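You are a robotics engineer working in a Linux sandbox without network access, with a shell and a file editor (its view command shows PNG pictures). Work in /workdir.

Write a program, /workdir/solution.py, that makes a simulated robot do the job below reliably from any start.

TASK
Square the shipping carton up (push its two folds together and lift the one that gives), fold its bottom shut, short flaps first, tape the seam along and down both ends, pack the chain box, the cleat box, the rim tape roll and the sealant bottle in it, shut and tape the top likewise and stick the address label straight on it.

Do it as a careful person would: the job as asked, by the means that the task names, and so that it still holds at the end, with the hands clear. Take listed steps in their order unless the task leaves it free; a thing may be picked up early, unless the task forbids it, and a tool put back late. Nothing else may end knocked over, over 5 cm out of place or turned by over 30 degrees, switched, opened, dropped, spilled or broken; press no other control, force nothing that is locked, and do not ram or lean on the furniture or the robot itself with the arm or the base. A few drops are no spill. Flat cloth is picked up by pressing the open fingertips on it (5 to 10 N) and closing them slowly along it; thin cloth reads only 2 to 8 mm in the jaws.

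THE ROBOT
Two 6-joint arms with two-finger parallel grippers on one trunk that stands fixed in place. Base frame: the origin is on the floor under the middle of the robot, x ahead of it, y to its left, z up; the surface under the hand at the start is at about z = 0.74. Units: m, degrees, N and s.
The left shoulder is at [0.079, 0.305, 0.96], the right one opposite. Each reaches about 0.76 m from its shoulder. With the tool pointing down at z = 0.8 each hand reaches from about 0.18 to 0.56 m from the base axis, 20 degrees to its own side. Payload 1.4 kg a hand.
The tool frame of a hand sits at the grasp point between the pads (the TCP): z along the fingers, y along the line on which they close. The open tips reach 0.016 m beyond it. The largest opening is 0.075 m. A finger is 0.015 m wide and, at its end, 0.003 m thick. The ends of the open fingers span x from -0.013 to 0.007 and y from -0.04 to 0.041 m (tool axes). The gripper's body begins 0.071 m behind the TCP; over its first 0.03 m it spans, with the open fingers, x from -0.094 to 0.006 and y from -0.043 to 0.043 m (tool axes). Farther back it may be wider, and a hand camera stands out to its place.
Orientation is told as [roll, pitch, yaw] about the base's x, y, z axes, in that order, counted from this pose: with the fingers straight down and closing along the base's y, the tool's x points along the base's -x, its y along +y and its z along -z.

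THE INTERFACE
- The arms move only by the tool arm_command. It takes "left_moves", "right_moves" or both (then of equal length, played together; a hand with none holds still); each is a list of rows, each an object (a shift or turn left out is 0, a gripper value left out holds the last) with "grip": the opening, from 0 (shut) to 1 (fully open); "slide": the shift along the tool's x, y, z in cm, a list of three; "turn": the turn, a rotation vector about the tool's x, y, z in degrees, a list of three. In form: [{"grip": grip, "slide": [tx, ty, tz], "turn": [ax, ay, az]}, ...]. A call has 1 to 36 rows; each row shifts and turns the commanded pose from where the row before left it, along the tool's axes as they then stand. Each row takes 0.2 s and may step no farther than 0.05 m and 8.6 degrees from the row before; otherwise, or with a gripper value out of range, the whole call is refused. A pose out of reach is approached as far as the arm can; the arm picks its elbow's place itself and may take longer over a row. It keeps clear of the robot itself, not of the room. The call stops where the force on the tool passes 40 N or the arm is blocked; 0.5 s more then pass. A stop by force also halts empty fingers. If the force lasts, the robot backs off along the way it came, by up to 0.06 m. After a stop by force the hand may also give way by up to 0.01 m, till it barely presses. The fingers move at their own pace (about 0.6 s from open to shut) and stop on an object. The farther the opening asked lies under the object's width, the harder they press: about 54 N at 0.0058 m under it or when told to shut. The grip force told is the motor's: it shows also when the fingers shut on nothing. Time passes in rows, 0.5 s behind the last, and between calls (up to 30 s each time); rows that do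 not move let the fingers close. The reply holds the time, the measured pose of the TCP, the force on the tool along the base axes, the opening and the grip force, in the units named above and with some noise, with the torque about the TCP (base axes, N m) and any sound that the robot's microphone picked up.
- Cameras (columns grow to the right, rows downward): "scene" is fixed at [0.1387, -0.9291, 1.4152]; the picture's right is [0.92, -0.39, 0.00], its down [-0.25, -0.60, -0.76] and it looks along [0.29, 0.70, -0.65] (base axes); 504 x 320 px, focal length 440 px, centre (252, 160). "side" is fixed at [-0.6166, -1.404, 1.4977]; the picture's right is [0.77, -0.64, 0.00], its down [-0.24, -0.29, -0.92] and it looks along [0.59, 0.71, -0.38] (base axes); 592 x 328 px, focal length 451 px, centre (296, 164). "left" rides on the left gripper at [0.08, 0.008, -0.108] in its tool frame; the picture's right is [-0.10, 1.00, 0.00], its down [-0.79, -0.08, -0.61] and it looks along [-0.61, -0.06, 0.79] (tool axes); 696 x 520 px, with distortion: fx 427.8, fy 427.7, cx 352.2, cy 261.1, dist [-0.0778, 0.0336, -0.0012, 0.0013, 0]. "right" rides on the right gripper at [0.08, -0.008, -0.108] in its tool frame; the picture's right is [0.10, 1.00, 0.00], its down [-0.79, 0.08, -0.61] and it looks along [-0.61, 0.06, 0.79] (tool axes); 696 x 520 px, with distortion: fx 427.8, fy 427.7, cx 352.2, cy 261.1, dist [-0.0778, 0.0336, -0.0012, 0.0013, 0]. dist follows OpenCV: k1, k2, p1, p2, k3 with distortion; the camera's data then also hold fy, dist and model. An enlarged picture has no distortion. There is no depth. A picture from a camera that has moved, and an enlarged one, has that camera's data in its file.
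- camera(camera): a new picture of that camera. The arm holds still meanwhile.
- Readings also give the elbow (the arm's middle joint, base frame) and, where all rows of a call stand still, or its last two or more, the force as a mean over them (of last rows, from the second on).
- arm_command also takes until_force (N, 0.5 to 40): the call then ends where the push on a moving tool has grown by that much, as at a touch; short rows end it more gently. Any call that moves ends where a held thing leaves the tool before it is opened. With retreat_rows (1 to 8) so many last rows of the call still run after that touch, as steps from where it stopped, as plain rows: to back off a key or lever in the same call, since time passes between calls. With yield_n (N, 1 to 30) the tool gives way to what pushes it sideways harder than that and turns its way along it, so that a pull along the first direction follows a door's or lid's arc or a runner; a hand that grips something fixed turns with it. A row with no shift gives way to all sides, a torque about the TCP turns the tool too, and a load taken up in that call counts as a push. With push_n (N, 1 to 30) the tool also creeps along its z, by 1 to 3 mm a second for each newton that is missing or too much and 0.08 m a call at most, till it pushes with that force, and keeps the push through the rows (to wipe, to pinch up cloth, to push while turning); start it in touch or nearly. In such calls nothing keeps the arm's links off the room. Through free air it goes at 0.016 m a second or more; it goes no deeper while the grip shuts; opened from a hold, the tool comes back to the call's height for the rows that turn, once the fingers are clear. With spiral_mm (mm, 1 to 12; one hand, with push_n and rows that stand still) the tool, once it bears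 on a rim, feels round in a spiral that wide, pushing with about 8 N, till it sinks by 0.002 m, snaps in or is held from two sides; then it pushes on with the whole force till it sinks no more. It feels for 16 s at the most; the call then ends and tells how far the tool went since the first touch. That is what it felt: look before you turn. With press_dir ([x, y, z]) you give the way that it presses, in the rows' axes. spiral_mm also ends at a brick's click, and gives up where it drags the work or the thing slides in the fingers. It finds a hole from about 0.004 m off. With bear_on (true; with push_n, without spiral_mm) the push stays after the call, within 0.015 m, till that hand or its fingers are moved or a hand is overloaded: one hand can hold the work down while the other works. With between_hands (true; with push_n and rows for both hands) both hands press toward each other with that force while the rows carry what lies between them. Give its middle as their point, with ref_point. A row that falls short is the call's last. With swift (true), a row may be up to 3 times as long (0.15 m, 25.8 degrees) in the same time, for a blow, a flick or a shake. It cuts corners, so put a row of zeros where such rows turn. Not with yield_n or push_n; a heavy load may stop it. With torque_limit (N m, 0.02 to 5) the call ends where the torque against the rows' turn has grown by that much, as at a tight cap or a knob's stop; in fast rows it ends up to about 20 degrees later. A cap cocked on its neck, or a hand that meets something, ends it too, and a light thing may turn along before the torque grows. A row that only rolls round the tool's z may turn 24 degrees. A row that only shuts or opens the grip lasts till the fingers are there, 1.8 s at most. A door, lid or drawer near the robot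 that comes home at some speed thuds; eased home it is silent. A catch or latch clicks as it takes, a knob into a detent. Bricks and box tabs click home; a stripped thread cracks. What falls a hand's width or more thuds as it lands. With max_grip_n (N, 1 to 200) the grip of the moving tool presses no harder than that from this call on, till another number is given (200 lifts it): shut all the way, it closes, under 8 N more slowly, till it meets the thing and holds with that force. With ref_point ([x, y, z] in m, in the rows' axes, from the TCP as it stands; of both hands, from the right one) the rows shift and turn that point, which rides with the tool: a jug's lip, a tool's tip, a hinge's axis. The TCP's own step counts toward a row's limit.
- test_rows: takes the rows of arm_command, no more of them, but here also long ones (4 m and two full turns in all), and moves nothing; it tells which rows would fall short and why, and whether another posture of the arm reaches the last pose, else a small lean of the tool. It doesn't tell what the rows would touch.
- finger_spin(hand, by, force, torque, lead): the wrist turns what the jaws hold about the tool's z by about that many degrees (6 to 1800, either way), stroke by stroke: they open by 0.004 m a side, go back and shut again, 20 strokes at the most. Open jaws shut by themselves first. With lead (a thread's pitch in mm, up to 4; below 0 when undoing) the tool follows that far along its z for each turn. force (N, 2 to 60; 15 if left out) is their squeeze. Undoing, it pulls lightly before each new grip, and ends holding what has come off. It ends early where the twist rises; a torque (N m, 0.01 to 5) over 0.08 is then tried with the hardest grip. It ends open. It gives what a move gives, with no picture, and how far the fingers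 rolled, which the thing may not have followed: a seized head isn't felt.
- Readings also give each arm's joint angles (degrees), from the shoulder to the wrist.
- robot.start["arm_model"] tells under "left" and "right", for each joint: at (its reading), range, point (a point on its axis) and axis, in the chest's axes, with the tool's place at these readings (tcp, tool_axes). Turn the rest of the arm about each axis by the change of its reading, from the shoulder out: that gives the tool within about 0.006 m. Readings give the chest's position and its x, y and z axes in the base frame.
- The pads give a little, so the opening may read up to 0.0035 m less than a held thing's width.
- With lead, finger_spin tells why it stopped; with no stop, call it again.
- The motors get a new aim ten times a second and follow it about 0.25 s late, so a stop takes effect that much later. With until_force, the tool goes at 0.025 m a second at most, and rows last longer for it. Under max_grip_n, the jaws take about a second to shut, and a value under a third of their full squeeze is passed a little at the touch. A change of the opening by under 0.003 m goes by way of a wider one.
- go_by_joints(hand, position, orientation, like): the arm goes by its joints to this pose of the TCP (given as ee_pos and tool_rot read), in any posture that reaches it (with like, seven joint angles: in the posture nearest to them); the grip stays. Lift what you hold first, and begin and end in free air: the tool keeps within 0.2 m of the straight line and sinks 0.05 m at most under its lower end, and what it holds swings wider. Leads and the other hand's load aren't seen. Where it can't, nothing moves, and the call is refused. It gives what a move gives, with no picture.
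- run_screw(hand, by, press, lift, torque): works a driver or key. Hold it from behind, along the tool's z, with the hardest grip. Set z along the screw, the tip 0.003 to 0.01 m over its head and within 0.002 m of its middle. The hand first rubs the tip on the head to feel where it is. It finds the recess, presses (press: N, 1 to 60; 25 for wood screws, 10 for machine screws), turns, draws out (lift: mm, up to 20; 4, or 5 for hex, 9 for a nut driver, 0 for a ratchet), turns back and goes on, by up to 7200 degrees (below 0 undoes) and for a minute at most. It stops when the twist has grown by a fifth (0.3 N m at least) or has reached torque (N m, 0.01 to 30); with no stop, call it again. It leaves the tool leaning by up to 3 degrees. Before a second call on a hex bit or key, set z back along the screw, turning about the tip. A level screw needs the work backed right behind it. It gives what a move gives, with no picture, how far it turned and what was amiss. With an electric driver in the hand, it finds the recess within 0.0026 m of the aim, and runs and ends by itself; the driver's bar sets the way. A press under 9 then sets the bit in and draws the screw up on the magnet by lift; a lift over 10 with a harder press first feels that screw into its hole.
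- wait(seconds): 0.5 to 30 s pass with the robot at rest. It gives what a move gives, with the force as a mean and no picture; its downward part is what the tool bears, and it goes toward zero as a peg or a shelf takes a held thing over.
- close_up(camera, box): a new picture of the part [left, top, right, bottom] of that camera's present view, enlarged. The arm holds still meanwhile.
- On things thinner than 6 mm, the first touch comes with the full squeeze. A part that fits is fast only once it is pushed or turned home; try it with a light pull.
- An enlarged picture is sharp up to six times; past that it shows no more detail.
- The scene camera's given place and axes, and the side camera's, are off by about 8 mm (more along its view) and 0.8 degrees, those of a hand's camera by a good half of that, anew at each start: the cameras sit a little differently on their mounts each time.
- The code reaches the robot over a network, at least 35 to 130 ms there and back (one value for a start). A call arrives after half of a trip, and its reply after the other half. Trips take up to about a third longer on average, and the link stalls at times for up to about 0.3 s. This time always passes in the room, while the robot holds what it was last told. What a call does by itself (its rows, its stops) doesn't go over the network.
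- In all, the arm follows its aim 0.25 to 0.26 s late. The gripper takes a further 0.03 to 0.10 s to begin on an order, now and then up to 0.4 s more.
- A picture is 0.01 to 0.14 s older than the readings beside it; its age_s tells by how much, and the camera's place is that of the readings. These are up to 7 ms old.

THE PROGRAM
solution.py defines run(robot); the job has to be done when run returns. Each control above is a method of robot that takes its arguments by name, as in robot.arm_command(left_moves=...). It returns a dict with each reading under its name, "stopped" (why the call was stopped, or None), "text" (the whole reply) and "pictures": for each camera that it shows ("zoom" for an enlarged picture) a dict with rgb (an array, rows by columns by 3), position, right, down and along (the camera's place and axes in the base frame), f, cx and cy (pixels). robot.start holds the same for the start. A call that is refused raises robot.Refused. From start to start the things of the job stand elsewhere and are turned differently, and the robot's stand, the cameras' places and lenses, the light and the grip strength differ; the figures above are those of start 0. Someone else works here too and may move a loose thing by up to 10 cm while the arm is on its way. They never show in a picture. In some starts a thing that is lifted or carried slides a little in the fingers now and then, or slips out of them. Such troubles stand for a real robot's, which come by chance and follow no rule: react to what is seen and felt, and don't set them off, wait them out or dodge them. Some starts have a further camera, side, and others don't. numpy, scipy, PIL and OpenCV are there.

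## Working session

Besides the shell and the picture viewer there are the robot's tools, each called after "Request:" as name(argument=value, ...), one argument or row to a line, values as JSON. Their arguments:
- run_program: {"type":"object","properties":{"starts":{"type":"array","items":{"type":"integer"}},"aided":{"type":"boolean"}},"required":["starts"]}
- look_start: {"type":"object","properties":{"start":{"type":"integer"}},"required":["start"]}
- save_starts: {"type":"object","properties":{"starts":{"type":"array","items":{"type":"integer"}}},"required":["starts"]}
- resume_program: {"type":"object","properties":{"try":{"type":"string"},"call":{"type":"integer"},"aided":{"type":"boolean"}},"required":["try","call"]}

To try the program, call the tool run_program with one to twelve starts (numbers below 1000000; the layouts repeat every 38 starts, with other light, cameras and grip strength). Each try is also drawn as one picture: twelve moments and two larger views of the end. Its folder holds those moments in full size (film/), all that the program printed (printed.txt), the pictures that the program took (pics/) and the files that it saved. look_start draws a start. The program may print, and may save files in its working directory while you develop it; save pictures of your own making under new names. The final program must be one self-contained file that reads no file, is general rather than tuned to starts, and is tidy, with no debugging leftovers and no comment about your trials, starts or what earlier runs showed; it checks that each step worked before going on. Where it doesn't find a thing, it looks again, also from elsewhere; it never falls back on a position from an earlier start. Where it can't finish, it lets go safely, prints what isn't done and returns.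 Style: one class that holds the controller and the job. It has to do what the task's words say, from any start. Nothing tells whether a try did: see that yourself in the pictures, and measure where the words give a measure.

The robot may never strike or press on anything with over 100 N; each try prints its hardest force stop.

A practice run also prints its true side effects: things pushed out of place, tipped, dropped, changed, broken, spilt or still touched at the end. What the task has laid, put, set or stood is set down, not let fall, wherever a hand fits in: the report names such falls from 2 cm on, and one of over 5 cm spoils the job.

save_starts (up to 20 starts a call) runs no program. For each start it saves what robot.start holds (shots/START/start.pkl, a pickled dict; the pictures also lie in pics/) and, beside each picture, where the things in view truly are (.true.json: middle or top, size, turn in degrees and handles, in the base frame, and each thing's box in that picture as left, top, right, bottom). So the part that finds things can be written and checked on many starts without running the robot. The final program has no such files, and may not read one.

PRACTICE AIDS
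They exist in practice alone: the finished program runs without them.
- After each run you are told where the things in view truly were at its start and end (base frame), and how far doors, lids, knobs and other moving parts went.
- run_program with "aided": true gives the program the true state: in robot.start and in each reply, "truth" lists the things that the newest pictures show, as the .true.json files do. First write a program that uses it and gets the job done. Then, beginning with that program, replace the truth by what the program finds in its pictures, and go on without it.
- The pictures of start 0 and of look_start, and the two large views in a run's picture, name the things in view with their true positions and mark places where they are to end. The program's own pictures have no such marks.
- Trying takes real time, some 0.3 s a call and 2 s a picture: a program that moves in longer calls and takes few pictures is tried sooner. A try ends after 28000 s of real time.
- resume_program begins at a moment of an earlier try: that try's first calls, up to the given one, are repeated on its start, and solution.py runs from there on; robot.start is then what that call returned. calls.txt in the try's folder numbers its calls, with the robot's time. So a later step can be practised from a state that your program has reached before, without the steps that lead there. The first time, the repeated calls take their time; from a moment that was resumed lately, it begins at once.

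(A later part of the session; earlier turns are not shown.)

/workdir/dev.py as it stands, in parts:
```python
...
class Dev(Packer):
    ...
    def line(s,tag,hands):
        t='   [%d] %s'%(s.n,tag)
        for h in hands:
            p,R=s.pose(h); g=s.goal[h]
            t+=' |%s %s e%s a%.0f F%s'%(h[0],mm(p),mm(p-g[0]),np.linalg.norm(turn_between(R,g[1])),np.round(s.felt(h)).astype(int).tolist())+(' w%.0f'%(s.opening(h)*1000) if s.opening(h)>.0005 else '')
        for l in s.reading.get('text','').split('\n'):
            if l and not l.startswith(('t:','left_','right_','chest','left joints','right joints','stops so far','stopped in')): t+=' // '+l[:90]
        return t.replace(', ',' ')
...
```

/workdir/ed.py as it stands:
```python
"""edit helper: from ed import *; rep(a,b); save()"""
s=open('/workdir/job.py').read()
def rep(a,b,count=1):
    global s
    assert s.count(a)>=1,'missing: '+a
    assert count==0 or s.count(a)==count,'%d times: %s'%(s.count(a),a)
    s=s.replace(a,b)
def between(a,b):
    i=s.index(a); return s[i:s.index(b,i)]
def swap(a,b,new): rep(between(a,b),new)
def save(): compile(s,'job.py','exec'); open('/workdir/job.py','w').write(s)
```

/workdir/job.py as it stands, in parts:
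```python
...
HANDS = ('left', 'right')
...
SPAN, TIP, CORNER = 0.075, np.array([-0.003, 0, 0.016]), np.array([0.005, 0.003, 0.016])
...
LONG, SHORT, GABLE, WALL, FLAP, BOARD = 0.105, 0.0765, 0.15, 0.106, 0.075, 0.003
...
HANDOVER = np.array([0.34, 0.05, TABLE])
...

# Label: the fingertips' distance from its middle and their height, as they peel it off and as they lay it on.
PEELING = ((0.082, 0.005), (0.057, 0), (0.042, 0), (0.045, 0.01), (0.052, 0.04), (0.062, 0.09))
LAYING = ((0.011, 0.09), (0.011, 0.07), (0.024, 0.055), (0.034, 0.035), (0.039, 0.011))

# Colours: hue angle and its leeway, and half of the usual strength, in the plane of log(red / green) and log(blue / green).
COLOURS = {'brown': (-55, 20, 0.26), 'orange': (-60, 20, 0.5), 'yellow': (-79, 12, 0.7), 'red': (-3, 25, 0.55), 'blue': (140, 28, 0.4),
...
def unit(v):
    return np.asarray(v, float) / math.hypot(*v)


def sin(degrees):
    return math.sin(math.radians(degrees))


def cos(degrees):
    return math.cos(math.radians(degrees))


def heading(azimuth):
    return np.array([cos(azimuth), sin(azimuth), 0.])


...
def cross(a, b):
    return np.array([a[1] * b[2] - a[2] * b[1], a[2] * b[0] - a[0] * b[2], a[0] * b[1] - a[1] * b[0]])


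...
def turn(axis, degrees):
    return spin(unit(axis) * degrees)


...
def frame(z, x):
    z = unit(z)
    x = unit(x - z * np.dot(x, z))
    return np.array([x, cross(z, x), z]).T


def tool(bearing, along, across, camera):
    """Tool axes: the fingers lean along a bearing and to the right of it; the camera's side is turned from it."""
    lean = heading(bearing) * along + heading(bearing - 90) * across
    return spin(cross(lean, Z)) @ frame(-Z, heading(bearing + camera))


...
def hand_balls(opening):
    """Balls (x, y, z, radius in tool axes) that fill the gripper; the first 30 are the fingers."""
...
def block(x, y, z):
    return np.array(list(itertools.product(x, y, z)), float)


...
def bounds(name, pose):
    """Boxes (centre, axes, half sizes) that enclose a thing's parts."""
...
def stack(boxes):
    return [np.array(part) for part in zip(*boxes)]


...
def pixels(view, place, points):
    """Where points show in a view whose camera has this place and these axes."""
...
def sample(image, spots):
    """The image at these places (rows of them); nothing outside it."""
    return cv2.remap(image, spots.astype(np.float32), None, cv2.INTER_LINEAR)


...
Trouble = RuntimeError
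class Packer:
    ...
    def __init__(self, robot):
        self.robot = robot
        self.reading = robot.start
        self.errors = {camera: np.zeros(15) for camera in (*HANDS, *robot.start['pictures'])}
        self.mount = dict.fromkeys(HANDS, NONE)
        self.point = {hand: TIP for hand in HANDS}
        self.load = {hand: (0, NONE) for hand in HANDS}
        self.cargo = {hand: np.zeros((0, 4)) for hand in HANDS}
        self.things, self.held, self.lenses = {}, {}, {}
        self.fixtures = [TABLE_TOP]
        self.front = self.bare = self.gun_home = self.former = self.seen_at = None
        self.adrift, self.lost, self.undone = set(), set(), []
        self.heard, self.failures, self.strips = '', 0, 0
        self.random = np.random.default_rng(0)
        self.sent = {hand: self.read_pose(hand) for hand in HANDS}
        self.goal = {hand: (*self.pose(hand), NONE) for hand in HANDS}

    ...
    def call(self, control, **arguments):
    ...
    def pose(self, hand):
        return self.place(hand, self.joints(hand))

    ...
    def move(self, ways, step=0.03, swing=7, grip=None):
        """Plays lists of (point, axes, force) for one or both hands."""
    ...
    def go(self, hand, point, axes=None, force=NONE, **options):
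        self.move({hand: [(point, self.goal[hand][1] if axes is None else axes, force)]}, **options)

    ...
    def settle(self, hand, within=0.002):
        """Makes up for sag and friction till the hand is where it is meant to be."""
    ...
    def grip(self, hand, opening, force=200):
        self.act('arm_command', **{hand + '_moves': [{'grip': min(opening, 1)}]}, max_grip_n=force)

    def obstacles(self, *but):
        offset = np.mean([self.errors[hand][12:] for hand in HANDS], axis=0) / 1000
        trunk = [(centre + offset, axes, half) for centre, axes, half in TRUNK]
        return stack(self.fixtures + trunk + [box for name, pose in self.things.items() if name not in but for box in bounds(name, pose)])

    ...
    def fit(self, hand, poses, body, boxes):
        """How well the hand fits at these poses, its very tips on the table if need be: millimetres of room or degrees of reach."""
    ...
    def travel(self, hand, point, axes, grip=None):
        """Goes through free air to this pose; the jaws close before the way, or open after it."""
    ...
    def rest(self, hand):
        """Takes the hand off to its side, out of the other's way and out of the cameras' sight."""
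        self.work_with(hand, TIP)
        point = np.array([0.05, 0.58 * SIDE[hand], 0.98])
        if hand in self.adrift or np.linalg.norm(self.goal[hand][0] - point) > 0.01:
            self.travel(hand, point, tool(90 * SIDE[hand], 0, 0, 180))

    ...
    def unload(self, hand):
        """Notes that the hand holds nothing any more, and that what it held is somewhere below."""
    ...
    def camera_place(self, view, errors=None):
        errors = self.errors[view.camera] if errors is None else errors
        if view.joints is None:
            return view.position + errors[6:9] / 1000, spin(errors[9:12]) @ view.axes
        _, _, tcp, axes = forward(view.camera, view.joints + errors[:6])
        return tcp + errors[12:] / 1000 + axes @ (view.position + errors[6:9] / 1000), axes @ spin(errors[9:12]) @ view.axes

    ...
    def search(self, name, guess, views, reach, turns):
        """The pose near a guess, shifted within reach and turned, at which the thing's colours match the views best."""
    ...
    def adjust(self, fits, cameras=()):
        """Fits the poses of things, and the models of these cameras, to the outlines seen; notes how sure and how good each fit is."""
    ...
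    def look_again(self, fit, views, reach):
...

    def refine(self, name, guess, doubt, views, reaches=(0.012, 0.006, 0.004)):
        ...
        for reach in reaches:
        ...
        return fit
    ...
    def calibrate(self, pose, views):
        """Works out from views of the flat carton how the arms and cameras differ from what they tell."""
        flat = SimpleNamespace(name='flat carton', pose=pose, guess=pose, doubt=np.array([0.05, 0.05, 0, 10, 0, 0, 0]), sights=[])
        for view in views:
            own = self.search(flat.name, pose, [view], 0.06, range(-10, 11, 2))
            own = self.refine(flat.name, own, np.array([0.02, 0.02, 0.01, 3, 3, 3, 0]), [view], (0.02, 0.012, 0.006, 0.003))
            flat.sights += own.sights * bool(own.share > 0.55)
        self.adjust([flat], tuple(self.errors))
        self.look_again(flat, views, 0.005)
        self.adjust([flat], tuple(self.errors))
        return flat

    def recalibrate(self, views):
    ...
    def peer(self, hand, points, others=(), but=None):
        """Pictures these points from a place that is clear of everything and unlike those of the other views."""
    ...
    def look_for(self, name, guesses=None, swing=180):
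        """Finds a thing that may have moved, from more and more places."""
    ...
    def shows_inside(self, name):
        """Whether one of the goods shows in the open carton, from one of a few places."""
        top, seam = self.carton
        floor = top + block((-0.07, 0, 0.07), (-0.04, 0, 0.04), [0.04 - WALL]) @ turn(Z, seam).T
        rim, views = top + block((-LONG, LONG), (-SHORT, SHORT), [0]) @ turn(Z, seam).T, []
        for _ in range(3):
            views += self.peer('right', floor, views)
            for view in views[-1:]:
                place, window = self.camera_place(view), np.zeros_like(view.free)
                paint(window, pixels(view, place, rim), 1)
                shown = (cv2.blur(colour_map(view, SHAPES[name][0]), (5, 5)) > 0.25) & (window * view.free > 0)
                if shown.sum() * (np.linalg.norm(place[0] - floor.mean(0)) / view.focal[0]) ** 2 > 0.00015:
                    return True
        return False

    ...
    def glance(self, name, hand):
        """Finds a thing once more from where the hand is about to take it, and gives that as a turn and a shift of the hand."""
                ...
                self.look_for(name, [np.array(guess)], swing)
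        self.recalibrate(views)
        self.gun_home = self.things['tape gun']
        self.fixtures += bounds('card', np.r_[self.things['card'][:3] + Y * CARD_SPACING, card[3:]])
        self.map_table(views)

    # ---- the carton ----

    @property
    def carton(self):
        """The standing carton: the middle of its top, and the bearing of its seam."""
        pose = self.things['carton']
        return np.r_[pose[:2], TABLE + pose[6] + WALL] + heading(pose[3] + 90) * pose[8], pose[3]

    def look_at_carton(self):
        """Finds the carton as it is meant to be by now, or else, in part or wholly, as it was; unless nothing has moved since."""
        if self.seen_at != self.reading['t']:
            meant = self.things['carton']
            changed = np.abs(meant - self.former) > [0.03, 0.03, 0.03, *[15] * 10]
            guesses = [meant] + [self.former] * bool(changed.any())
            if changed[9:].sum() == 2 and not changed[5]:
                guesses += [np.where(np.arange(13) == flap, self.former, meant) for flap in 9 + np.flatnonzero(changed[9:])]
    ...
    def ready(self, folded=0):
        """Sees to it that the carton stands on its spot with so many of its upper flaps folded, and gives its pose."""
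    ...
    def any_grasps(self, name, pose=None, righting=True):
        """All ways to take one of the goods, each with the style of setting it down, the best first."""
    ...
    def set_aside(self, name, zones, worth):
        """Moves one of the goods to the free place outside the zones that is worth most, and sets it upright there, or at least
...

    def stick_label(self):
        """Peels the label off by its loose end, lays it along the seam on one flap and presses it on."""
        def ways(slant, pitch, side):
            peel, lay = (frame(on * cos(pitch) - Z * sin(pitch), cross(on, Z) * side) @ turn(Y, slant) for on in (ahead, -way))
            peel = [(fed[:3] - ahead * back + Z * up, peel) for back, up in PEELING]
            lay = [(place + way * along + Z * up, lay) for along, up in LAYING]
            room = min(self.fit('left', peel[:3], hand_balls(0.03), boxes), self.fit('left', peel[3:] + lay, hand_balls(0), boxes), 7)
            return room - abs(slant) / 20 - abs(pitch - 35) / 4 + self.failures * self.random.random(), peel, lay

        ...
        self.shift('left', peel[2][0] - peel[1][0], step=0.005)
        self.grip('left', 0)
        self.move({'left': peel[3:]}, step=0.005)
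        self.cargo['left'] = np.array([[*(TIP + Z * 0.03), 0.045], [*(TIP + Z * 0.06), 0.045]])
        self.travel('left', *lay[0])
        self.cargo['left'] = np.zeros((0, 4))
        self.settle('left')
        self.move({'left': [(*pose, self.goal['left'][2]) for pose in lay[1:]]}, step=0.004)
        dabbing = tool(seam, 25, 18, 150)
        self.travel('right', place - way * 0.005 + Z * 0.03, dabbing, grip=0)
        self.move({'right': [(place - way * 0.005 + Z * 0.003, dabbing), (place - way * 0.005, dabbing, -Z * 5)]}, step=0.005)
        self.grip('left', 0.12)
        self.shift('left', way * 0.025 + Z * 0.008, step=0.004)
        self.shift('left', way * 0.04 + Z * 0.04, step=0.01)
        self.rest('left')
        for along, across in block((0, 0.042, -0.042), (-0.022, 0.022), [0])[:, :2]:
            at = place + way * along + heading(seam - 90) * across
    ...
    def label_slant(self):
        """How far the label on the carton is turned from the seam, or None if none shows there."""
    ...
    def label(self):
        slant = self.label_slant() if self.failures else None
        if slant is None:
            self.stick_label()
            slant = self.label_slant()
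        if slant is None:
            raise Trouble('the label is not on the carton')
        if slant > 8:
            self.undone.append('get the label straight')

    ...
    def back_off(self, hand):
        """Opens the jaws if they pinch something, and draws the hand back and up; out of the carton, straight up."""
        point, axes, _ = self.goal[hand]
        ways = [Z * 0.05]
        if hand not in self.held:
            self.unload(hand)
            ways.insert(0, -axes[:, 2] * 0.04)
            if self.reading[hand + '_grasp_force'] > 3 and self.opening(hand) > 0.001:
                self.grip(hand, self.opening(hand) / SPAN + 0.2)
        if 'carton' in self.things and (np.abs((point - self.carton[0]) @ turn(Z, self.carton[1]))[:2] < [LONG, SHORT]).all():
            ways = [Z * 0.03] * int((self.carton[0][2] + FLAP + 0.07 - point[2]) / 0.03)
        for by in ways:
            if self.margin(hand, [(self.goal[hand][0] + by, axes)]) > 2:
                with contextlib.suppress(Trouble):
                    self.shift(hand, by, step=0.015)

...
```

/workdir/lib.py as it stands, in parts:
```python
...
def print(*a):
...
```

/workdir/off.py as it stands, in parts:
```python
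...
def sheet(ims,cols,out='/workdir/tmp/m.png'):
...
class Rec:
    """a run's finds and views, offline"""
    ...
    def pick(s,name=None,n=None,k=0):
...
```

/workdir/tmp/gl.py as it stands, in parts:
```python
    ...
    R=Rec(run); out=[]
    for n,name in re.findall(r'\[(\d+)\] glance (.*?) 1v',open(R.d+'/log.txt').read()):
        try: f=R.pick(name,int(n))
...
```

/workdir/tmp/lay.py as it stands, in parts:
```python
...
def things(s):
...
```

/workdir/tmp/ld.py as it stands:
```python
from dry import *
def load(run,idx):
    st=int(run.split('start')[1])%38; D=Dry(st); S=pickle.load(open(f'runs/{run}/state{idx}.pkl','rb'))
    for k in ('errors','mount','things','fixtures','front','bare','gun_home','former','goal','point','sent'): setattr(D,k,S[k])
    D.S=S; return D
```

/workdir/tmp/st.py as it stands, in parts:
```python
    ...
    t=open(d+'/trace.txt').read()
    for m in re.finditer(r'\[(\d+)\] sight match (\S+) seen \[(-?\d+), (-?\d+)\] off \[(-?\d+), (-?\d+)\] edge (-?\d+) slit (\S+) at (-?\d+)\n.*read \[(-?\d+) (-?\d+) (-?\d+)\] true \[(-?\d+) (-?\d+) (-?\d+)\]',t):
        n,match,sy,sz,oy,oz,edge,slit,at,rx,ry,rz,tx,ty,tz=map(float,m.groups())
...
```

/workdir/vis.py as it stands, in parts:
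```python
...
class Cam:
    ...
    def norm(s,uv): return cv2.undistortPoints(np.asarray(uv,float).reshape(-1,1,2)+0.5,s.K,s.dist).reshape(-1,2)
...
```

View /workdir/tmp/m.png

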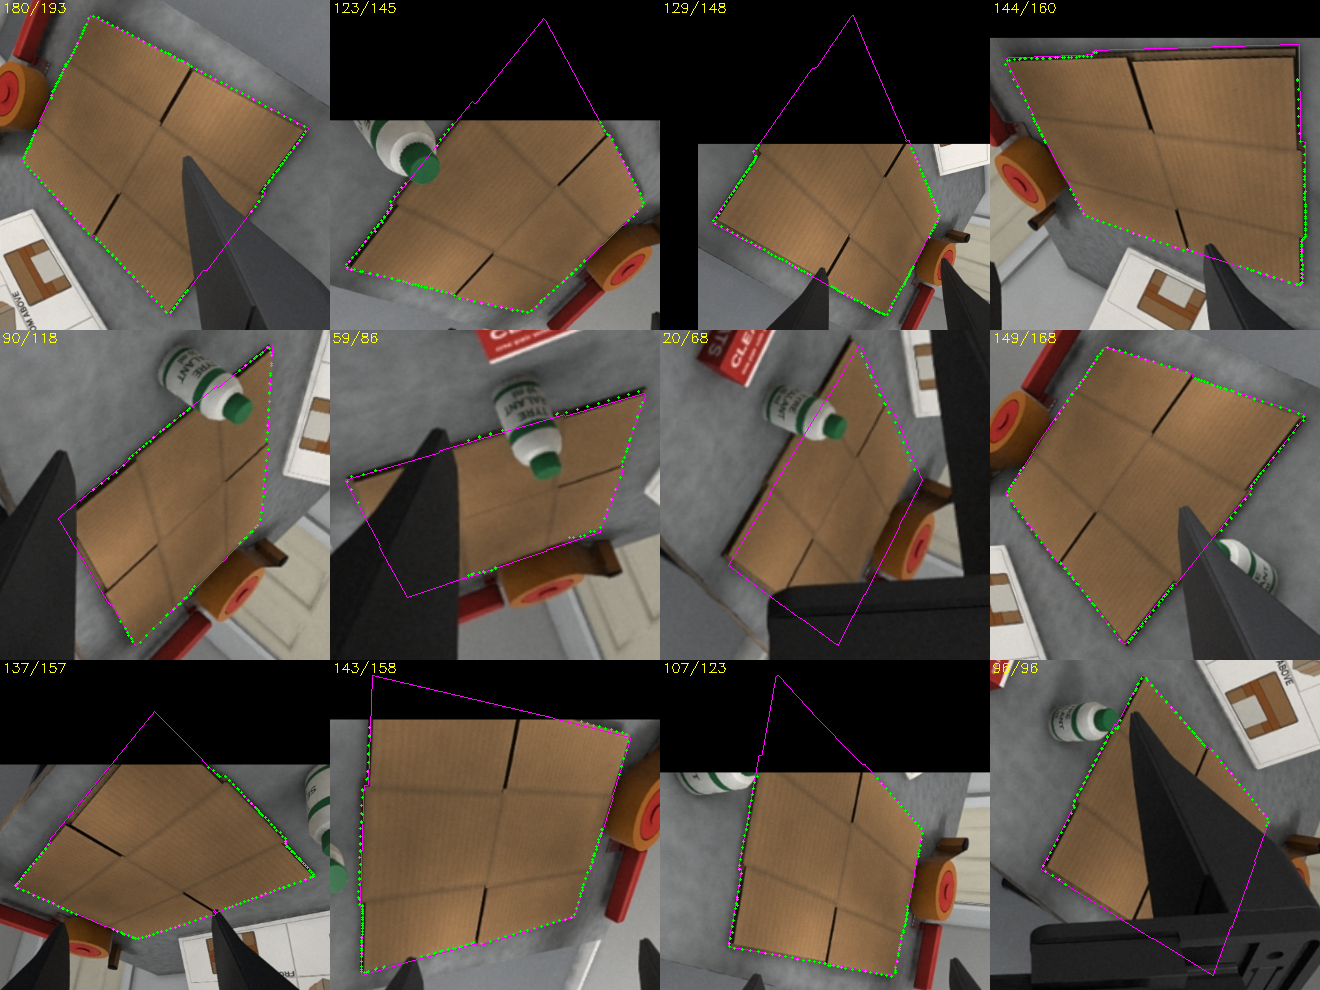

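```bash
cd /workdir && cat > e1.py <<'EOF'
from ed import *
rep("""doubt=np.array([0.05, 0.05, 0, 10, 0, 0, 0]), sights=[])
        for view in views:
            own = self.search(flat.name, pose, [view], 0.06, range(-10, 11, 2))
            own = self.refine(flat.name, own, np.array([0.02, 0.02, 0.01, 3, 3, 3, 0]), [view], (0.02, 0.012, 0.006, 0.003))
            flat.sights += own.sights * bool(own.share > 0.55)
        self.adjust([flat], tuple(self.errors))
        self.look_again(flat, views, 0.005)
        self.adjust([flat], tuple(self.errors))
        return flat
""","""doubt=np.array([0.05, 0.05, 0, 10, 0, 0, 0]))
        for reach in (0.12, 0.06, 0.06):
            flat.sights = []
            for view in views:
                own = self.search(flat.name, flat.pose, [view], reach, range(-12, 13, 3))
                own = self.refine(flat.name, own, np.array([0.03, 0.03, 0.02, 6, 6, 6, 0]), [view], (0.03, 0.02, 0.012, 0.006, 0.003))
                flat.sights += own.sights * bool(own.share > 0.55)
            self.adjust([flat], tuple(self.errors))
            self.look_again(flat, views, 0.005)
            self.adjust([flat], tuple(self.errors))
        return flat
""")
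rep("""# Label: the fingertips' distance from its middle and their height, as they peel it off and as they lay it on.
PEELING = ((0.082, 0.005), (0.057, 0), (0.042, 0), (0.045, 0.01), (0.052, 0.04), (0.062, 0.09))
""","""# Label: how far from its middle the loose end bends, and how far from there it is pinched. Then the fingertips' distance from
# its middle and their height, as they get under that end, as they peel it off and as they lay it on.
CREASE, PINCH = 0.019, 0.021
REACHING, PEELING = ((0.082, 0.005), (0.057, 0), (0.041, 0)), ((0.05, 0.04), (0.06, 0.09))
""")
swap("    def stick_label(self):","        dabbing = tool(seam, 25, 18, 150)",'''    def peel_label(self):
        """Lifts the label's loose end with the lower finger, pinches it and peels it off; notes the way to lay it on."""
        def ways(slant, pitch, side):
            peel, lay = (frame(on * cos(pitch) - Z * sin(pitch), cross(on, Z) * side) @ turn(Y, slant) for on in (ahead, -way))
            peel = [(fed[:3] - ahead * back + Z * up, peel) for back, up in (*REACHING, (CREASE + PINCH * cos(pitch), PINCH * sin(pitch)), *PEELING)]
            lay = [(place + way * along + Z * up, lay) for along, up in LAYING]
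            room = min(self.fit('left', peel[:3], hand_balls(0.03), boxes), self.fit('left', peel[4:] + lay, hand_balls(0), boxes), 7)
            return room - abs(slant) / 20 - abs(pitch - 35) / 4 + self.failures * self.random.random(), peel, lay

        self.ready(4)
        fed = self.look_for('address label', swing=60)
        ahead, way, place = heading(fed[3] + 90), heading(self.carton[1]), self.label_place
        boxes = stack([*zip(*self.obstacles('address label')), bounds('address label', fed)[1]])
        _, peel, lay = max(itertools.starmap(ways, itertools.product(range(-45, 46, 9), range(28, 57, 7), (1, -1))), key=lambda option: option[0])
        self.travel('left', *peel[0], grip=0.4)
        shifted = self.glance('address label', 'left')
        peel = [shifted(*pose) for pose in peel]
        self.go('left', *peel[1], step=0.008)
        self.settle('left')
        if np.linalg.norm(self.pose('left')[0] - peel[1][0]) > 0.007:
            raise Trouble('the left hand does not get to the label')
        self.move({'left': [(*pose, self.goal['left'][2]) for pose in peel[2:4]]}, step=0.004)
        self.settle('left')
        self.grip('left', 0.14)
        self.laying = lay
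        self.grip('left', 0)
        self.move({'left': peel[4:]}, step=0.005)

    def stick_label(self):
        """Lays the label along the seam on one flap and presses it on."""
        if not self.laying:
            self.peel_label()
        seam, place = self.carton[1], self.label_place
        way = heading(seam)
        self.cargo['left'] = np.array([[*(TIP + Z * 0.03), 0.045], [*(TIP + Z * 0.06), 0.045]])
        self.travel('left', *self.laying[0])
        self.cargo['left'] = np.zeros((0, 4))
        self.settle('left')
        self.move({'left': [(*pose, self.goal['left'][2]) for pose in self.laying[1:]]}, step=0.004)
        self.laying = None
''')
rep("""        top, seam = self.carton
        with contextlib.suppress(Trouble):
            stuck = self.look_for('loose label', [np.r_[top + Z * 0.0015 + heading(seam - 90) * 0.037, seam + 90, 0, 0]], 30)
""","""        top, seam = self.carton
        with contextlib.suppress(Trouble):
            stuck = self.look_for('loose label', [np.r_[self.label_place, seam + 90, 0, 0]], 30)
""")
rep("slant = self.label_slant() if self.failures else None","slant = self.label_slant() if self.failures and not self.laying else None")
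rep("    def peel_label(self):","""    @property
    def label_place(self):
        top, seam = self.carton
        return top + Z * 0.0015 + heading(seam - 90) * 0.037

    def peel_label(self):""")
rep("self.gun_home = self.former = self.seen_at = None","self.gun_home = self.former = self.seen_at = self.laying = None")
rep("""        if hand not in self.held:
            self.unload(hand)
            ways.insert""","""        if hand not in self.held and not (hand == 'left' and self.laying):
            self.unload(hand)
            ways.insert""")
save()
EOF
python3 e1.py && sed -n '/^    def peel_label/,/^    def label_slant/p' job.py | tail -32; ./py tmp/dry.py 15 15 | cut -c1-400
```

```text
        self.grip('left', 0.14)
        self.laying = lay
        self.grip('left', 0)
        self.move({'left': peel[4:]}, step=0.005)

    def stick_label(self):
        """Lays the label along the seam on one flap and presses it on."""
        if not self.laying:
            self.peel_label()
        seam, place = self.carton[1], self.label_place
        way = heading(seam)
        self.cargo['left'] = np.array([[*(TIP + Z * 0.03), 0.045], [*(TIP + Z * 0.06), 0.045]])
        self.travel('left', *self.laying[0])
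        self.cargo['left'] = np.zeros((0, 4))
        self.settle('left')
        self.move({'left': [(*pose, self.goal['left'][2]) for pose in self.laying[1:]]}, step=0.004)
        self.laying = None
        dabbing = tool(seam, 25, 18, 150)
        self.travel('right', place - way * 0.005 + Z * 0.03, dabbing, grip=0)
        self.move({'right': [(place - way * 0.005 + Z * 0.003, dabbing), (place - way * 0.005, dabbing, -Z * 5)]}, step=0.005)
        self.grip('left', 0.12)
        self.shift('left', way * 0.025 + Z * 0.008, step=0.004)
        self.shift('left', way * 0.04 + Z * 0.04, step=0.01)
        self.rest('left')
        for along, across in block((0, 0.042, -0.042), (-0.022, 0.022), [0])[:, :2]:
            at = place + way * along + heading(seam - 90) * across
            self.move({'right': [(self.goal['right'][0] + Z * 0.015, dabbing), (at + Z * 0.015, dabbing), (at, dabbing),
                                 (at, dabbing, -Z * 6)]}, step=0.006)
            self.call('wait', seconds=0.5)
        self.go('right', at + Z * 0.04, step=0.01)

    def label_slant(self):
15 41s cpu 1412s sim lch(0.44,0.14) lse(0.33,0.18) nudge-0.09 lch(0.44,0.20) nudge-0.03 rta12 lch(0.38,0.06) rch lcl(0.33,0.04) rcl lri(0.33,0.04) rri lse(0.33,0.04) rse rta12 | stcu:rtrail -14; sioih:rJ4@stand_up 0; sioih:rJ4@travel 1; ptrtr:lJ4@travel 1
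```

```bash
cd /workdir && cat > e1.py <<'EOF'
from ed import *
rep('''    def stick_label(self):
        """Lays the label along the seam on one flap and presses it on."""''','''    def lay_label(self):
        """Lays the label along the seam on one flap; the right hand holds it down while the left one lets go."""''')
rep("""        dabbing = tool(seam, 25, 18, 150)
        self.travel('right', place - way * 0.005 + Z * 0.03, dabbing, grip=0)""","""        dabbing = tool(seam, *DABBING)
        self.travel('right', place - way * 0.005 + Z * 0.03, dabbing, grip=0)""")
rep("""        self.rest('left')
        for along, across in block((0, 0.042, -0.042), (-0.022, 0.022), [0])[:, :2]:
            at = place + way * along + heading(seam - 90) * across
            self.move({'right': [(self.goal['right'][0] + Z * 0.015, dabbing), (at + Z * 0.015, dabbing), (at, dabbing),
                                 (at, dabbing, -Z * 6)]}, step=0.006)
            self.call('wait', seconds=0.5)
        self.go('right', at + Z * 0.04, step=0.01)
""","""        self.rest('left')
        self.go('right', place + Z * 0.02, step=0.006)

    def press_label(self):
        seam, place = self.carton[1], self.label_place
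        dabbing = tool(seam, *DABBING)
        self.travel('right', place + Z * 0.025, dabbing, grip=0)
        for along, across in block((0, 0.042, -0.042), (-0.022, 0.022), [0])[:, :2]:
            at = place + heading(seam) * along + heading(seam - 90) * across
            self.move({'right': [(at + Z * 0.015, dabbing), (at, dabbing), (at, dabbing, -Z * 6)]}, step=0.006)
            self.call('wait', seconds=0.5)
            self.go('right', at + Z * 0.015, step=0.006)
        self.go('right', at + Z * 0.04, step=0.01)
""")
rep("""        slant = self.label_slant() if self.failures and not self.laying else None
        if slant is None:
            self.stick_label()
            slant = self.label_slant()
""","""        if self.laying or not self.failures or self.label_slant() is None:
            self.lay_label()
        self.press_label()
        slant = self.label_slant()
""")
rep("""(0.034, 0.035), (0.039, 0.011))
""","""(0.034, 0.035), (0.039, 0.011))
DABBING = (25, 18, 150)
""")
save()
EOF
python3 e1.py; cat > tmp/c6.py <<'EOF'
from ld import *
from off import Rec
D=load('078_start106',11); f=Rec('078_start106').finds
f=[x for x in f if x['name']=='sealant bottle' and x['n']>=663]
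print([(x['n'],np.round(x['things']['sealant bottle'],3).tolist()) for x in f][:4])
D.things={k:v.copy() for k,v in f[1]['things'].items()}; D.failures=1; t=time.time()
near=lambda pose:-10*np.linalg.norm(pose[:2]-HANDOVER[:2])
print([(g.hand,round(g.worth,1)) for g,_ in D.any_grasps('sealant bottle')]); 
print(D.set_aside('sealant bottle',[],near),D.carries,D.notes,D.things['sealant bottle'],time.time()-t)
EOF
./py tmp/c6.py
```

```text
[(663, [0.45, 0.111, 0.758, 32.801, 90.0, 0.0]), (667, [0.45, 0.112, 0.758, 32.34, 90.0, 0.0]), (671, [0.45, 0.11, 0.758, 32.432, 90.0, 0.0]), (675, [0.452, 0.112, 0.758, 32.471, 90.0, 0.0])]
[('left', np.float64(-84.3)), ('left', np.float64(-104.2)), ('right', np.float64(-251.2)), ('right', np.float64(-285.8))]
True ['lse(0.41,0.06)'] {} [ 0.4017  0.0586  0.777  60.      0.      0.    ] 1.7362825870513916
```

View /workdir/runs/079_start128/film.png

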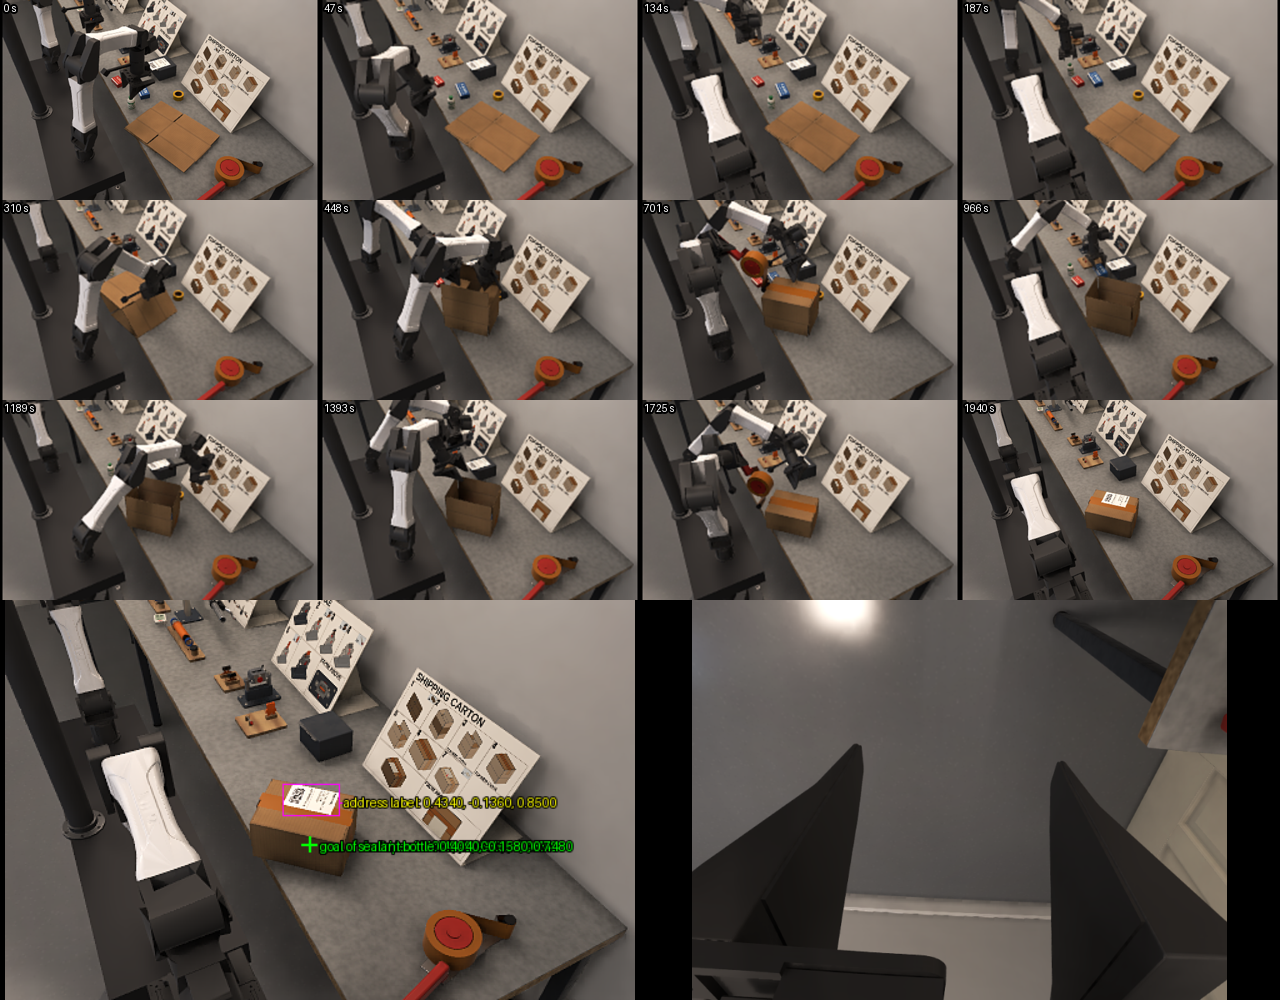

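```bash
cd /workdir && sed -n '/^    def gun_grasp/,/^    @property/p' job.py
```

```text
    def gun_grasp(self, pose, side=0, lean=25, twist=0, cant=0):
        """A grasp on the handle of the lying gun; as they close, the jaws turn the gun by twist and roll it by cant."""
        hold, opening = tool(side, lean, 0, 0), 0.05 if cant else SPAN
        axes = turn(Z, pose[3] + twist) @ turn(X, cant) @ hold
        at, way = np.r_[pose[:2], TABLE + 0.029] + turn(Z, pose[3]) @ GUN_GRASP + axes @ TIP, axes[:, 2] * 0.08
        worth = self.fit('right', [(at, axes), (at - way, axes), (at + Z * 0.06, axes)], hand_balls(opening),
                         [part[1:] for part in self.obstacles('tape gun')])
        return SimpleNamespace(hand='right', name='tape gun', worth=worth, pose=(at, axes), home=None, way=way, width=0.022, opening=opening,
                               play=0.04, squeeze=200, cargo=np.c_[(GUN_BALLS[:, :3] - GUN_GRASP) @ hold, GUN_BALLS[:, 3]],
                               load=(4.5, (X * 0.02 - GUN_GRASP) @ hold))

    def working_grasp(self, pose):
        return max((self.gun_grasp(pose, twist=twist) for twist in range(0, 25, 4)), key=lambda grasp: min(grasp.worth, 2))

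    def gun_yard(self, yaw):
        """A pose of the gun that is well inside the table and well within reach."""
        return np.array([max(self.front + 0.12, 0.39), -0.47, TABLE + 0.029, yaw, 0, 0])

    def pass_yard(self):
        """Carries the gun, level and low, to where it is swung up and down, for it can be picked up again from there."""
        point, axes = self.gun_grasp(self.gun_yard(60)).pose
        self.travel('right', point + Z * 0.07 + axes @ (self.point['right'] - TIP), axes)

    def fetch_gun(self):
        """Takes the gun in whatever way the hand can, and lays it at home or else better than it lay; tells whether that could be done."""
        lying, options = self.things['tape gun'], []
        places = [(0, self.gun_home), *((2 + abs(yaw - 40) / 30, self.gun_yard(yaw)) for yaw in range(-110, 221, 30))]
        for style in GUN_STYLES:
            worth, grasp = max(((min(grasp.worth, 3) - (abs(twist) + 2 * abs(cant)) / 40, grasp) for twist in (0, -25, 25)
                                for cant in (0, -15, 15, -30, 30) for grasp in [self.gun_grasp(lying, *style, twist, cant)]), key=lambda pair: pair[0])
            for cost, pose in places:
                there = self.gun_grasp(pose, *style, 12 * (not cost))
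                if min(grasp.worth, there.worth) > -1:
                    options.append((worth + min(there.worth, 3) / 3 - cost, grasp, there))
        if options:
            _, grasp, there = max(options, key=lambda option: option[0])
            grasp.home = there.pose
            self.take(grasp)
            self.put_back('right')
        return bool(options)

    def take_gun(self):
        self.work_with('right', TIP)
        for _ in range(4):
            grasp, home = self.working_grasp(self.look_for('tape gun')), self.working_grasp(self.gun_home)
            if grasp.worth > min(home.worth, 2) - 3:
                grasp.home = home.pose
                self.take(grasp)
                self.pass_yard()
                return self.work_with('right', (ROLLER - GUN_GRASP) @ GUN_HOLD)
            if not self.fetch_gun():
                break
        raise Trouble('the tape gun lies out of reach')

    def tidy_gun(self):
        """Sees to it that the gun lies where it was found; tells whether it does."""
        for _ in range(4):
            off = self.look_for('tape gun') - self.gun_home
            if np.linalg.norm(off[:2]) < 0.04 and abs(wrap(off[3])) < 25:
                return True
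            if not self.fetch_gun():
                break
        return False

    def gun_at(self, along, up, tilt):
        """Pose of the roller over the seam, from the middle of the carton's top; the handle leads by tilt."""
        top, seam = self.carton
        way = heading(seam)
        x, y = -Z * cos(tilt) - way * sin(tilt), Z * sin(tilt) - way * cos(tilt)
        return top + Z * up + way * along, np.column_stack([x, y, cross(x, y)]) @ GUN_HOLD

    def hold_down(self):
        """Presses both long flaps shut with the open fingers of the left hand, toward the far end of the seam."""
        top, seam = self.carton
        at, axes = top + Z * 0.008 + heading(seam) * 0.05, tool(seam, -40, 0, 0)
        self.travel('left', at + Z * 0.07, axes, grip=0.7)
        self.move({'left': [(at + Z * up, axes, -(Z + heading(seam) / 7) * force) for up, force in ((0.03, 0), (0.016, 5), (0.008, 9), (0, 14))]},
                  step=0.005)
        if self.pose('left')[0][2] > at[2] + 0.012:
            raise Trouble('the long flaps do not lie flat')
        self.things['carton'][11:] = 90

    def brace(self):
        """Holds the shut carton down with a fingertip of the left hand, beside the seam."""
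        top, seam = self.carton
        at, axes = top + Z * 0.009 + heading(seam - 90) * 0.056, tool(seam, -37, -37, 0)
        self.travel('left', at + Z * 0.025, axes, grip=0)
        self.move({'left': [(at, axes), (at, axes, -Z * 13)]}, step=0.006)

    def lift_off(self, hand):
        at, axes = self.pose(hand)
        self.move({hand: [(at, axes), (at + Z * 0.035, axes)]}, step=0.01)

    def sight_roller(self):
        """Shows the roller to the camera of the hand that holds the flaps, and gives how far it is read to be from where it is seen."""
        top, seam = self.carton
        self.travel('right', *self.gun_at(-LONG - ROLLER_RADIUS, 0.04, 15))
        self.settle('right')
        view, aside = self.picture('left'), heading(seam - 90)
        across, up = np.arange(-0.06, 0.06, 0.0005), np.arange(0.07, -0.03, -0.0005)
        spots = pixels(view, self.camera_place(view), top - heading(seam) * LONG + across[:, None] * aside + up[:, None, None] * Z)
        band = np.pad(np.ones((20, 100), np.float32), ((0, 10), (8, 8)))
        _, match, _, (left, row) = cv2.minMaxLoc(cv2.matchTemplate(sample(colour_map(view, 'orange'), spots), band, cv2.TM_CCOEFF))
        edge = 146 + gaussian_filter1d(sample(colour_map(view, 'brown'), spots)[:, 70:170].mean(1), 1.5, order=1)[146:160].argmax()
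        shade = np.log(sample(view.rgb, spots)[edge + 5:edge + 17].mean((0, 2)) + 5)
        slit = (gaussian_filter1d(shade, 8) - gaussian_filter1d(shade, 1.5))[80:160]
        middle = across[80 + slit.argmax()] * (slit.max() > 0.1)
        seen = [across[left + 58] - middle, up[row + 20] - up[edge] + ROLLER_RADIUS]
        off = np.array([aside, Z]) @ (self.pose('right')[0] - top) - seen
        if match < 0.4 * band.var() * band.size or np.abs(off).max() > 0.025:
            raise Trouble('the tape gun does not sit in the hand as it should')
        return off @ [aside, Z]

    def lay_strip(self):
        """Tapes the seam from half way up the near end to half way down the far end, while the left hand holds the carton."""
        def lead(along, up, tilt, force=NONE, within=1.):
            """Leads the roller on, and learns from where it gets to where the carton's faces are and how the arm strays."""
            (at, axes), normal = self.gun_at(along, up, tilt), unit(force) if force.any() else NONE
            for _ in range(4):
                self.move({'right': [(at + face + stray, axes, force)], 'left': [(*hold[:2], hold[2] - way * 0.6 * max(force @ way, 0))]},
                          step=0.004)
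                miss = self.pose('right')[0] - at - face
                sunk = miss @ normal
                miss -= normal * sunk
                if np.linalg.norm(miss) > 0.035:
                    raise Trouble('the tape gun is caught')
                face[:] += normal * np.clip(sunk, -0.006, 0.006) * (np.linalg.norm(miss) < 0.015 and within == 1)
                stray[:] = np.clip(stray - normal * (stray @ normal) - 0.6 * miss, -0.015, 0.015)
                if np.linalg.norm(miss - aside * (miss @ aside)) < within:
                    break

        def roll(length, press=1., within=1., tilt=None):
            """Presses the roller on at this length of the tape's way from the seam's middle, or else holds it just clear of that spot."""
            side, down, tilt = np.sign(length), abs(length) - edge, tilt or blend(GUN_TILTS, length)[0]
            off = ROLLER_RADIUS + 0.005 * (not press)
            if down > 0:
                lead(side * (edge + off), BOARD / 2 - down, tilt, -way * side * 5 * press, within)
            else:
                lead(length, BOARD / 2 + off, tilt, -Z * 7 * press, within)

        def unrolls(*lengths):
            """Rolls through these lengths, and tells whether tape has been heard to come off the roll."""
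            for length in lengths:
                roll(length)
            if 'snap' in self.heard:
                raise Trouble('the tape has torn')
            return 'rip' in self.heard

        def hop(start, end):
            """Goes round a corner in the air, for a roller that pressed there would be thrown off."""
            roll(start, 0)
            lead(np.sign(start) * (edge + ROLLER_RADIUS + 0.007), BOARD / 2 + ROLLER_RADIUS + 0.006, blend(GUN_TILTS, start)[0])
            roll(end, 0, 0.004)
            self.heard = ''
            roll(end, 0.5, 0.004)

        def take_round(corner):
            """Rolls up to a corner, lands beyond it and rolls back toward it till the tape follows."""
            for skip in (0.004, 0.002, 0.0005):
                roll(corner - skip, 1, 0.003)
                hop(corner - skip, corner + 0.016)
                for beyond in (0.016, 0.01, skip + 0.001):
                    if unrolls(corner + beyond):
                        break
                self.heard = ''
                if unrolls(corner + 0.026, corner + 0.046):
                    return
                hop(corner + 0.046, corner - 0.025)
            raise Trouble('the tape does not follow round the corner')

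        way, aside, edge = heading(self.carton[1]), heading(self.carton[1] - 90), LONG + BOARD / 2
        self.take_gun()
        self.hold_down()
        hold, face, stray = self.goal['left'], self.sight_roller(), np.zeros(3)
        at, axes = self.gun_at(-edge - ROLLER_RADIUS - 0.025, -0.044, 15)
        self.travel('right', at + face, axes)
        self.heard = ''
        for _ in range(3):
            roll(-edge - 0.045, 0, 0.004)
            if unrolls(-edge - 0.045, -edge - 0.027, -edge - 0.009):
                break
            roll(-edge - 0.009, 0)
        else:
            raise Trouble('the tape does not stick')
        take_round(-edge)
        roll(-0.04)
        self.lift_off('left')
        self.brace()
        hold, self.heard = self.goal['left'], ''
        if not unrolls(0, 0.035, 0.07):
            raise Trouble('the tape does not follow the roller')
        take_round(edge)
        roll(edge + 0.053, 1, 0.005)
        for tilt in (35, 27, 20):
            if 'snap' not in self.heard:
                roll(edge + 0.053, tilt=tilt)
        self.strips += 1
        self.go('right', *self.gun_at(edge + 0.05, -0.04, 25), step=0.008)
        self.lift_off('left')
        self.rest('left')
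        self.pass_yard()
        self.put_back('right')

    def taped(self):
        """Whether the tape, which is redder than the board beside it or else glares, shows along the shut seam and on both ends."""
        if min(self.look_at_carton()[11:]) < 75 or self.things['carton'][5]:
            return False
        top, seam = self.carton
        strip = np.array([[along, 0, 0.002] for along in np.linspace(-0.085, 0.085, 12)]
                         + [[side * (LONG + 0.002), 0, -down] for side in (-1, 1) for down in (0.018, 0.03)])
        normals = np.array([Z] * 12 + [-X, -X, X, X]) @ turn(Z, seam).T
        points, views, shown, seen = top + strip @ turn(Z, seam).T, [], False, False
        for hand, leg in (('right', slice(12, 14)), ('left', slice(14, 16))):
            self.rest(HANDS[hand == 'left'])
            views += self.peer(hand, np.vstack([points[:12:5], *[points[leg] - Z * 0.005] * 5]), views)
        for view in views + self.overviews(solids('carton', self.things['carton'])[0]):
            place = self.camera_place(view)
            spots = pixels(view, place, points[:, None] + np.outer((0, -0.052, 0.052), heading(seam - 90)))
            rays = place[0] - points
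            facing = ((rays * normals).sum(1) > 0.2 * np.linalg.norm(rays, axis=1)) & (sample(view.free, spots) > 250).all(1)
            red, light = (sample(cv2.blur(image.astype(np.float32), (3, 3)), spots) for image in (view.tint[0], view.rgb[..., 2]))
            shown |= facing & ((red[:, 0] > red[:, 1:].mean(1) + 0.05) | (light[:, 0] > 1.1 * light[:, 1:].max(1)))
            seen |= facing
        return not (seen & ~shown).any()

    def tape(self):
        """Lays strips till one covers the seam and both ends."""
        while not self.strips or not self.taped():
            if self.strips == 3:
                self.undone.append('tape a seam all the way')
                break
            self.ready(4)
            self.lay_strip()
        if not self.tidy_gun():
            self.undone.append('put the tape gun back in its place')
        self.strips = 0

    # ---- the label ----

    @property
```

```bash
cd /workdir && cat > tmp/legs.py <<'EOF'
from off import *
import re
ims=[]
for run in sys.argv[1:]:
    R=Rec(run); P=R.P; L=open(R.d+'/log.txt').read().split('\n')
    i=[k for k,l in enumerate(L) if l.startswith('   tape ')][-1]
    n=int(re.search(r'\[(\d+)\]',[l for l in L[:i] if 'found carton' in l][-1]).group(1))
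    f=R.pick('carton',n); later=[x for x in R.finds if x['n']>n][0]; P.things=later['things']; top,seam=P.carton
    ms=[m for m in R.metas if m[0]>n and m[1] in HANDS][:2]
    for m,side in zip(ms,(-1,1)):
        v=R.view(m[0],m[1]); a=np.arange(-.09,.09,.0006); u=np.arange(.02,-.115,-.0006)
        pts=top+heading(seam)*side*(LONG+.002)+a[:,None]*heading(seam-90)+u[:,None,None]*Z
        im=sample(v.rgb,pixels(v,P.camera_place(v),pts))[...,::-1].copy(); im=np.clip(im*(200/np.percentile(im[40:200,60:240],98)),0,255).astype(np.uint8)
        for d in (0,.025,.05,.075,.1): cv2.line(im,(0,int((.02+d)/.0006)),(12,int((.02+d)/.0006)),(0,255,255),1)
        cv2.putText(im,'%s %s'%(run[-3:],m[1]),(20,12),0,.45,(0,255,255),1); ims.append(im)
sheet(ims,4)
EOF
./py tmp/legs.py 079_start114 079_start128 079_start130 079_start137 079_start147 079_start149
```

```text
(no output)
```

View /workdir/tmp/m.png

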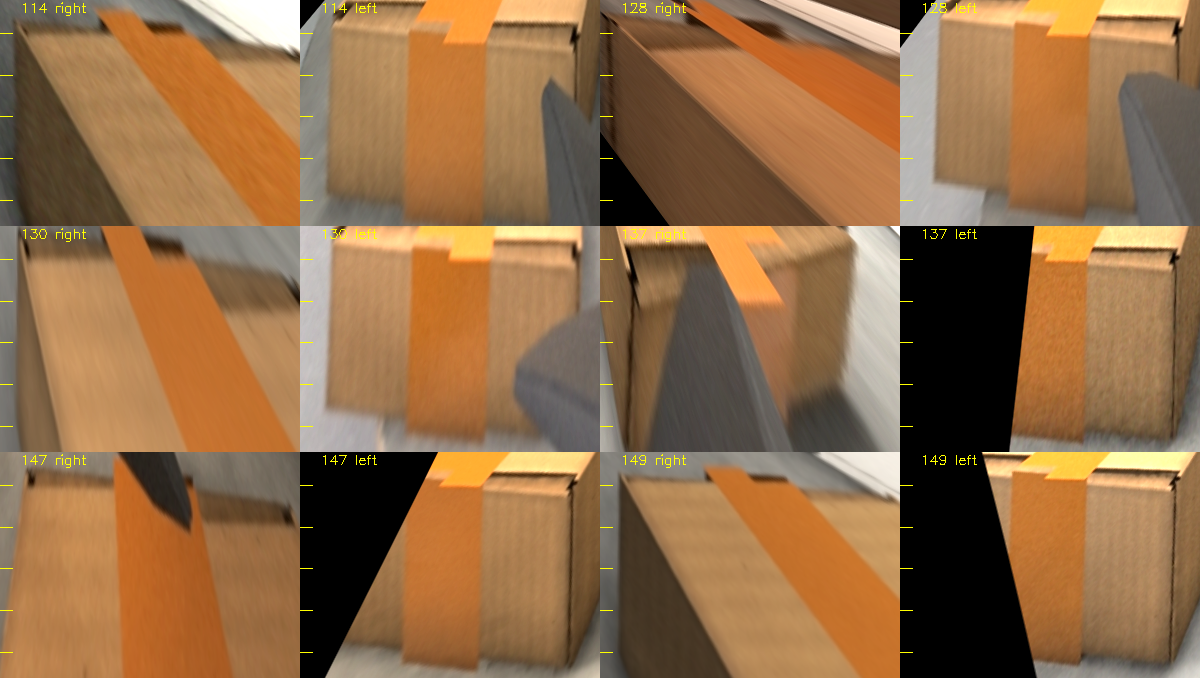

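```bash
cd /workdir && sed -n '/^def box_gaps/,/^def block/p' job.py; cat > tmp/c7.py <<'EOF'
from ld import *
for run in ('079_start114','079_start128','079_start130','079_start137','079_start147','079_start149','079_start148'):
    D=load(run,15); top,seam=D.carton; out=[]
    for hand in HANDS: D.rest(hand)
    strip=np.array([[along,0,0.002] for along in np.linspace(-0.085,0.085,12)]+[[side*(LONG+0.002),0,-down] for side in (-1,1) for down in (0.018,0.03)])
    normals=np.array([Z]*12+[-X,-X,X,X])@turn(Z,seam).T; points=top+strip@turn(Z,seam).T
    for variant in (0,1,2):
      for hand,leg in (('right',slice(12,14)),('left',slice(14,16))):
        D.rest(HANDS[hand=='left'])
        wide=(points[leg][:,None]+np.outer((0,-.052,.052),heading(seam-90))).reshape(-1,3)
        pts=[np.vstack([points[:12:5],*[points[leg]-Z*0.005]*5]),np.vstack([points[:12:5],wide-Z*.06,wide-Z*.005]),np.vstack([points[5:6],wide-Z*.06,wide-Z*.03,wide-Z*.005])][variant]
        v=D.peer(hand,pts,[]); p,R=D.goal[hand][:2]; eye=p+R@(D.lenses[hand].position-TIP); r=unit(eye-points[leg][0])
        out.append('%.2f'%(r@normals[leg][0]))
      out.append('|')
    print(run,*out)
EOF
./py tmp/c7.py
```

```text
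def box_gaps(balls, boxes):
    """How far each ball is from the nearest of the boxes (centres, axes, half sizes)."""
    centres, axes, halves = boxes
    out = np.abs(axes.transpose(0, 2, 1) @ (balls[:, :3].T - centres[..., None])) - halves[..., None]
    return (np.sqrt((np.maximum(out, 0) ** 2).sum(1)) + np.minimum(out.max(1), 0)).min(0) - balls[:, 3]


def ball_gap(a, b):
    return (cdist(a[:, :3], b[:, :3]) - a[:, 3:] - b[:, 3]).min()


def hidden(points, eye, boxes):
    """Which of the points one of the boxes hides from an eye."""
    rays = points[:, None] + unit(eye - points.mean(0)) * np.arange(0.012, min(np.linalg.norm(eye - points[0]), 0.5), 0.012)[:, None]
    return box_gaps(np.insert(rays.reshape(-1, 3), 3, 0.004, axis=1), boxes).reshape(len(points), -1).min(1) < 0


def block(x, y, z):
079_start114 0.41 0.36 | 0.40 0.54 | -0.11 0.43 |
079_start128 0.41 0.35 | 0.40 0.53 | -0.12 0.71 |
079_start130 0.33 0.47 | -0.05 0.55 | 0.54 0.66 |
079_start137 0.33 0.47 | -0.05 0.66 | 0.54 0.66 |
079_start147 -0.05 0.47 | 0.40 0.38 | 0.08 0.49 |
079_start149 0.33 0.47 | -0.06 0.65 | 0.54 0.66 |
079_start148 -0.28 0.58 | 0.41 0.65 | 0.52 0.66 |
```

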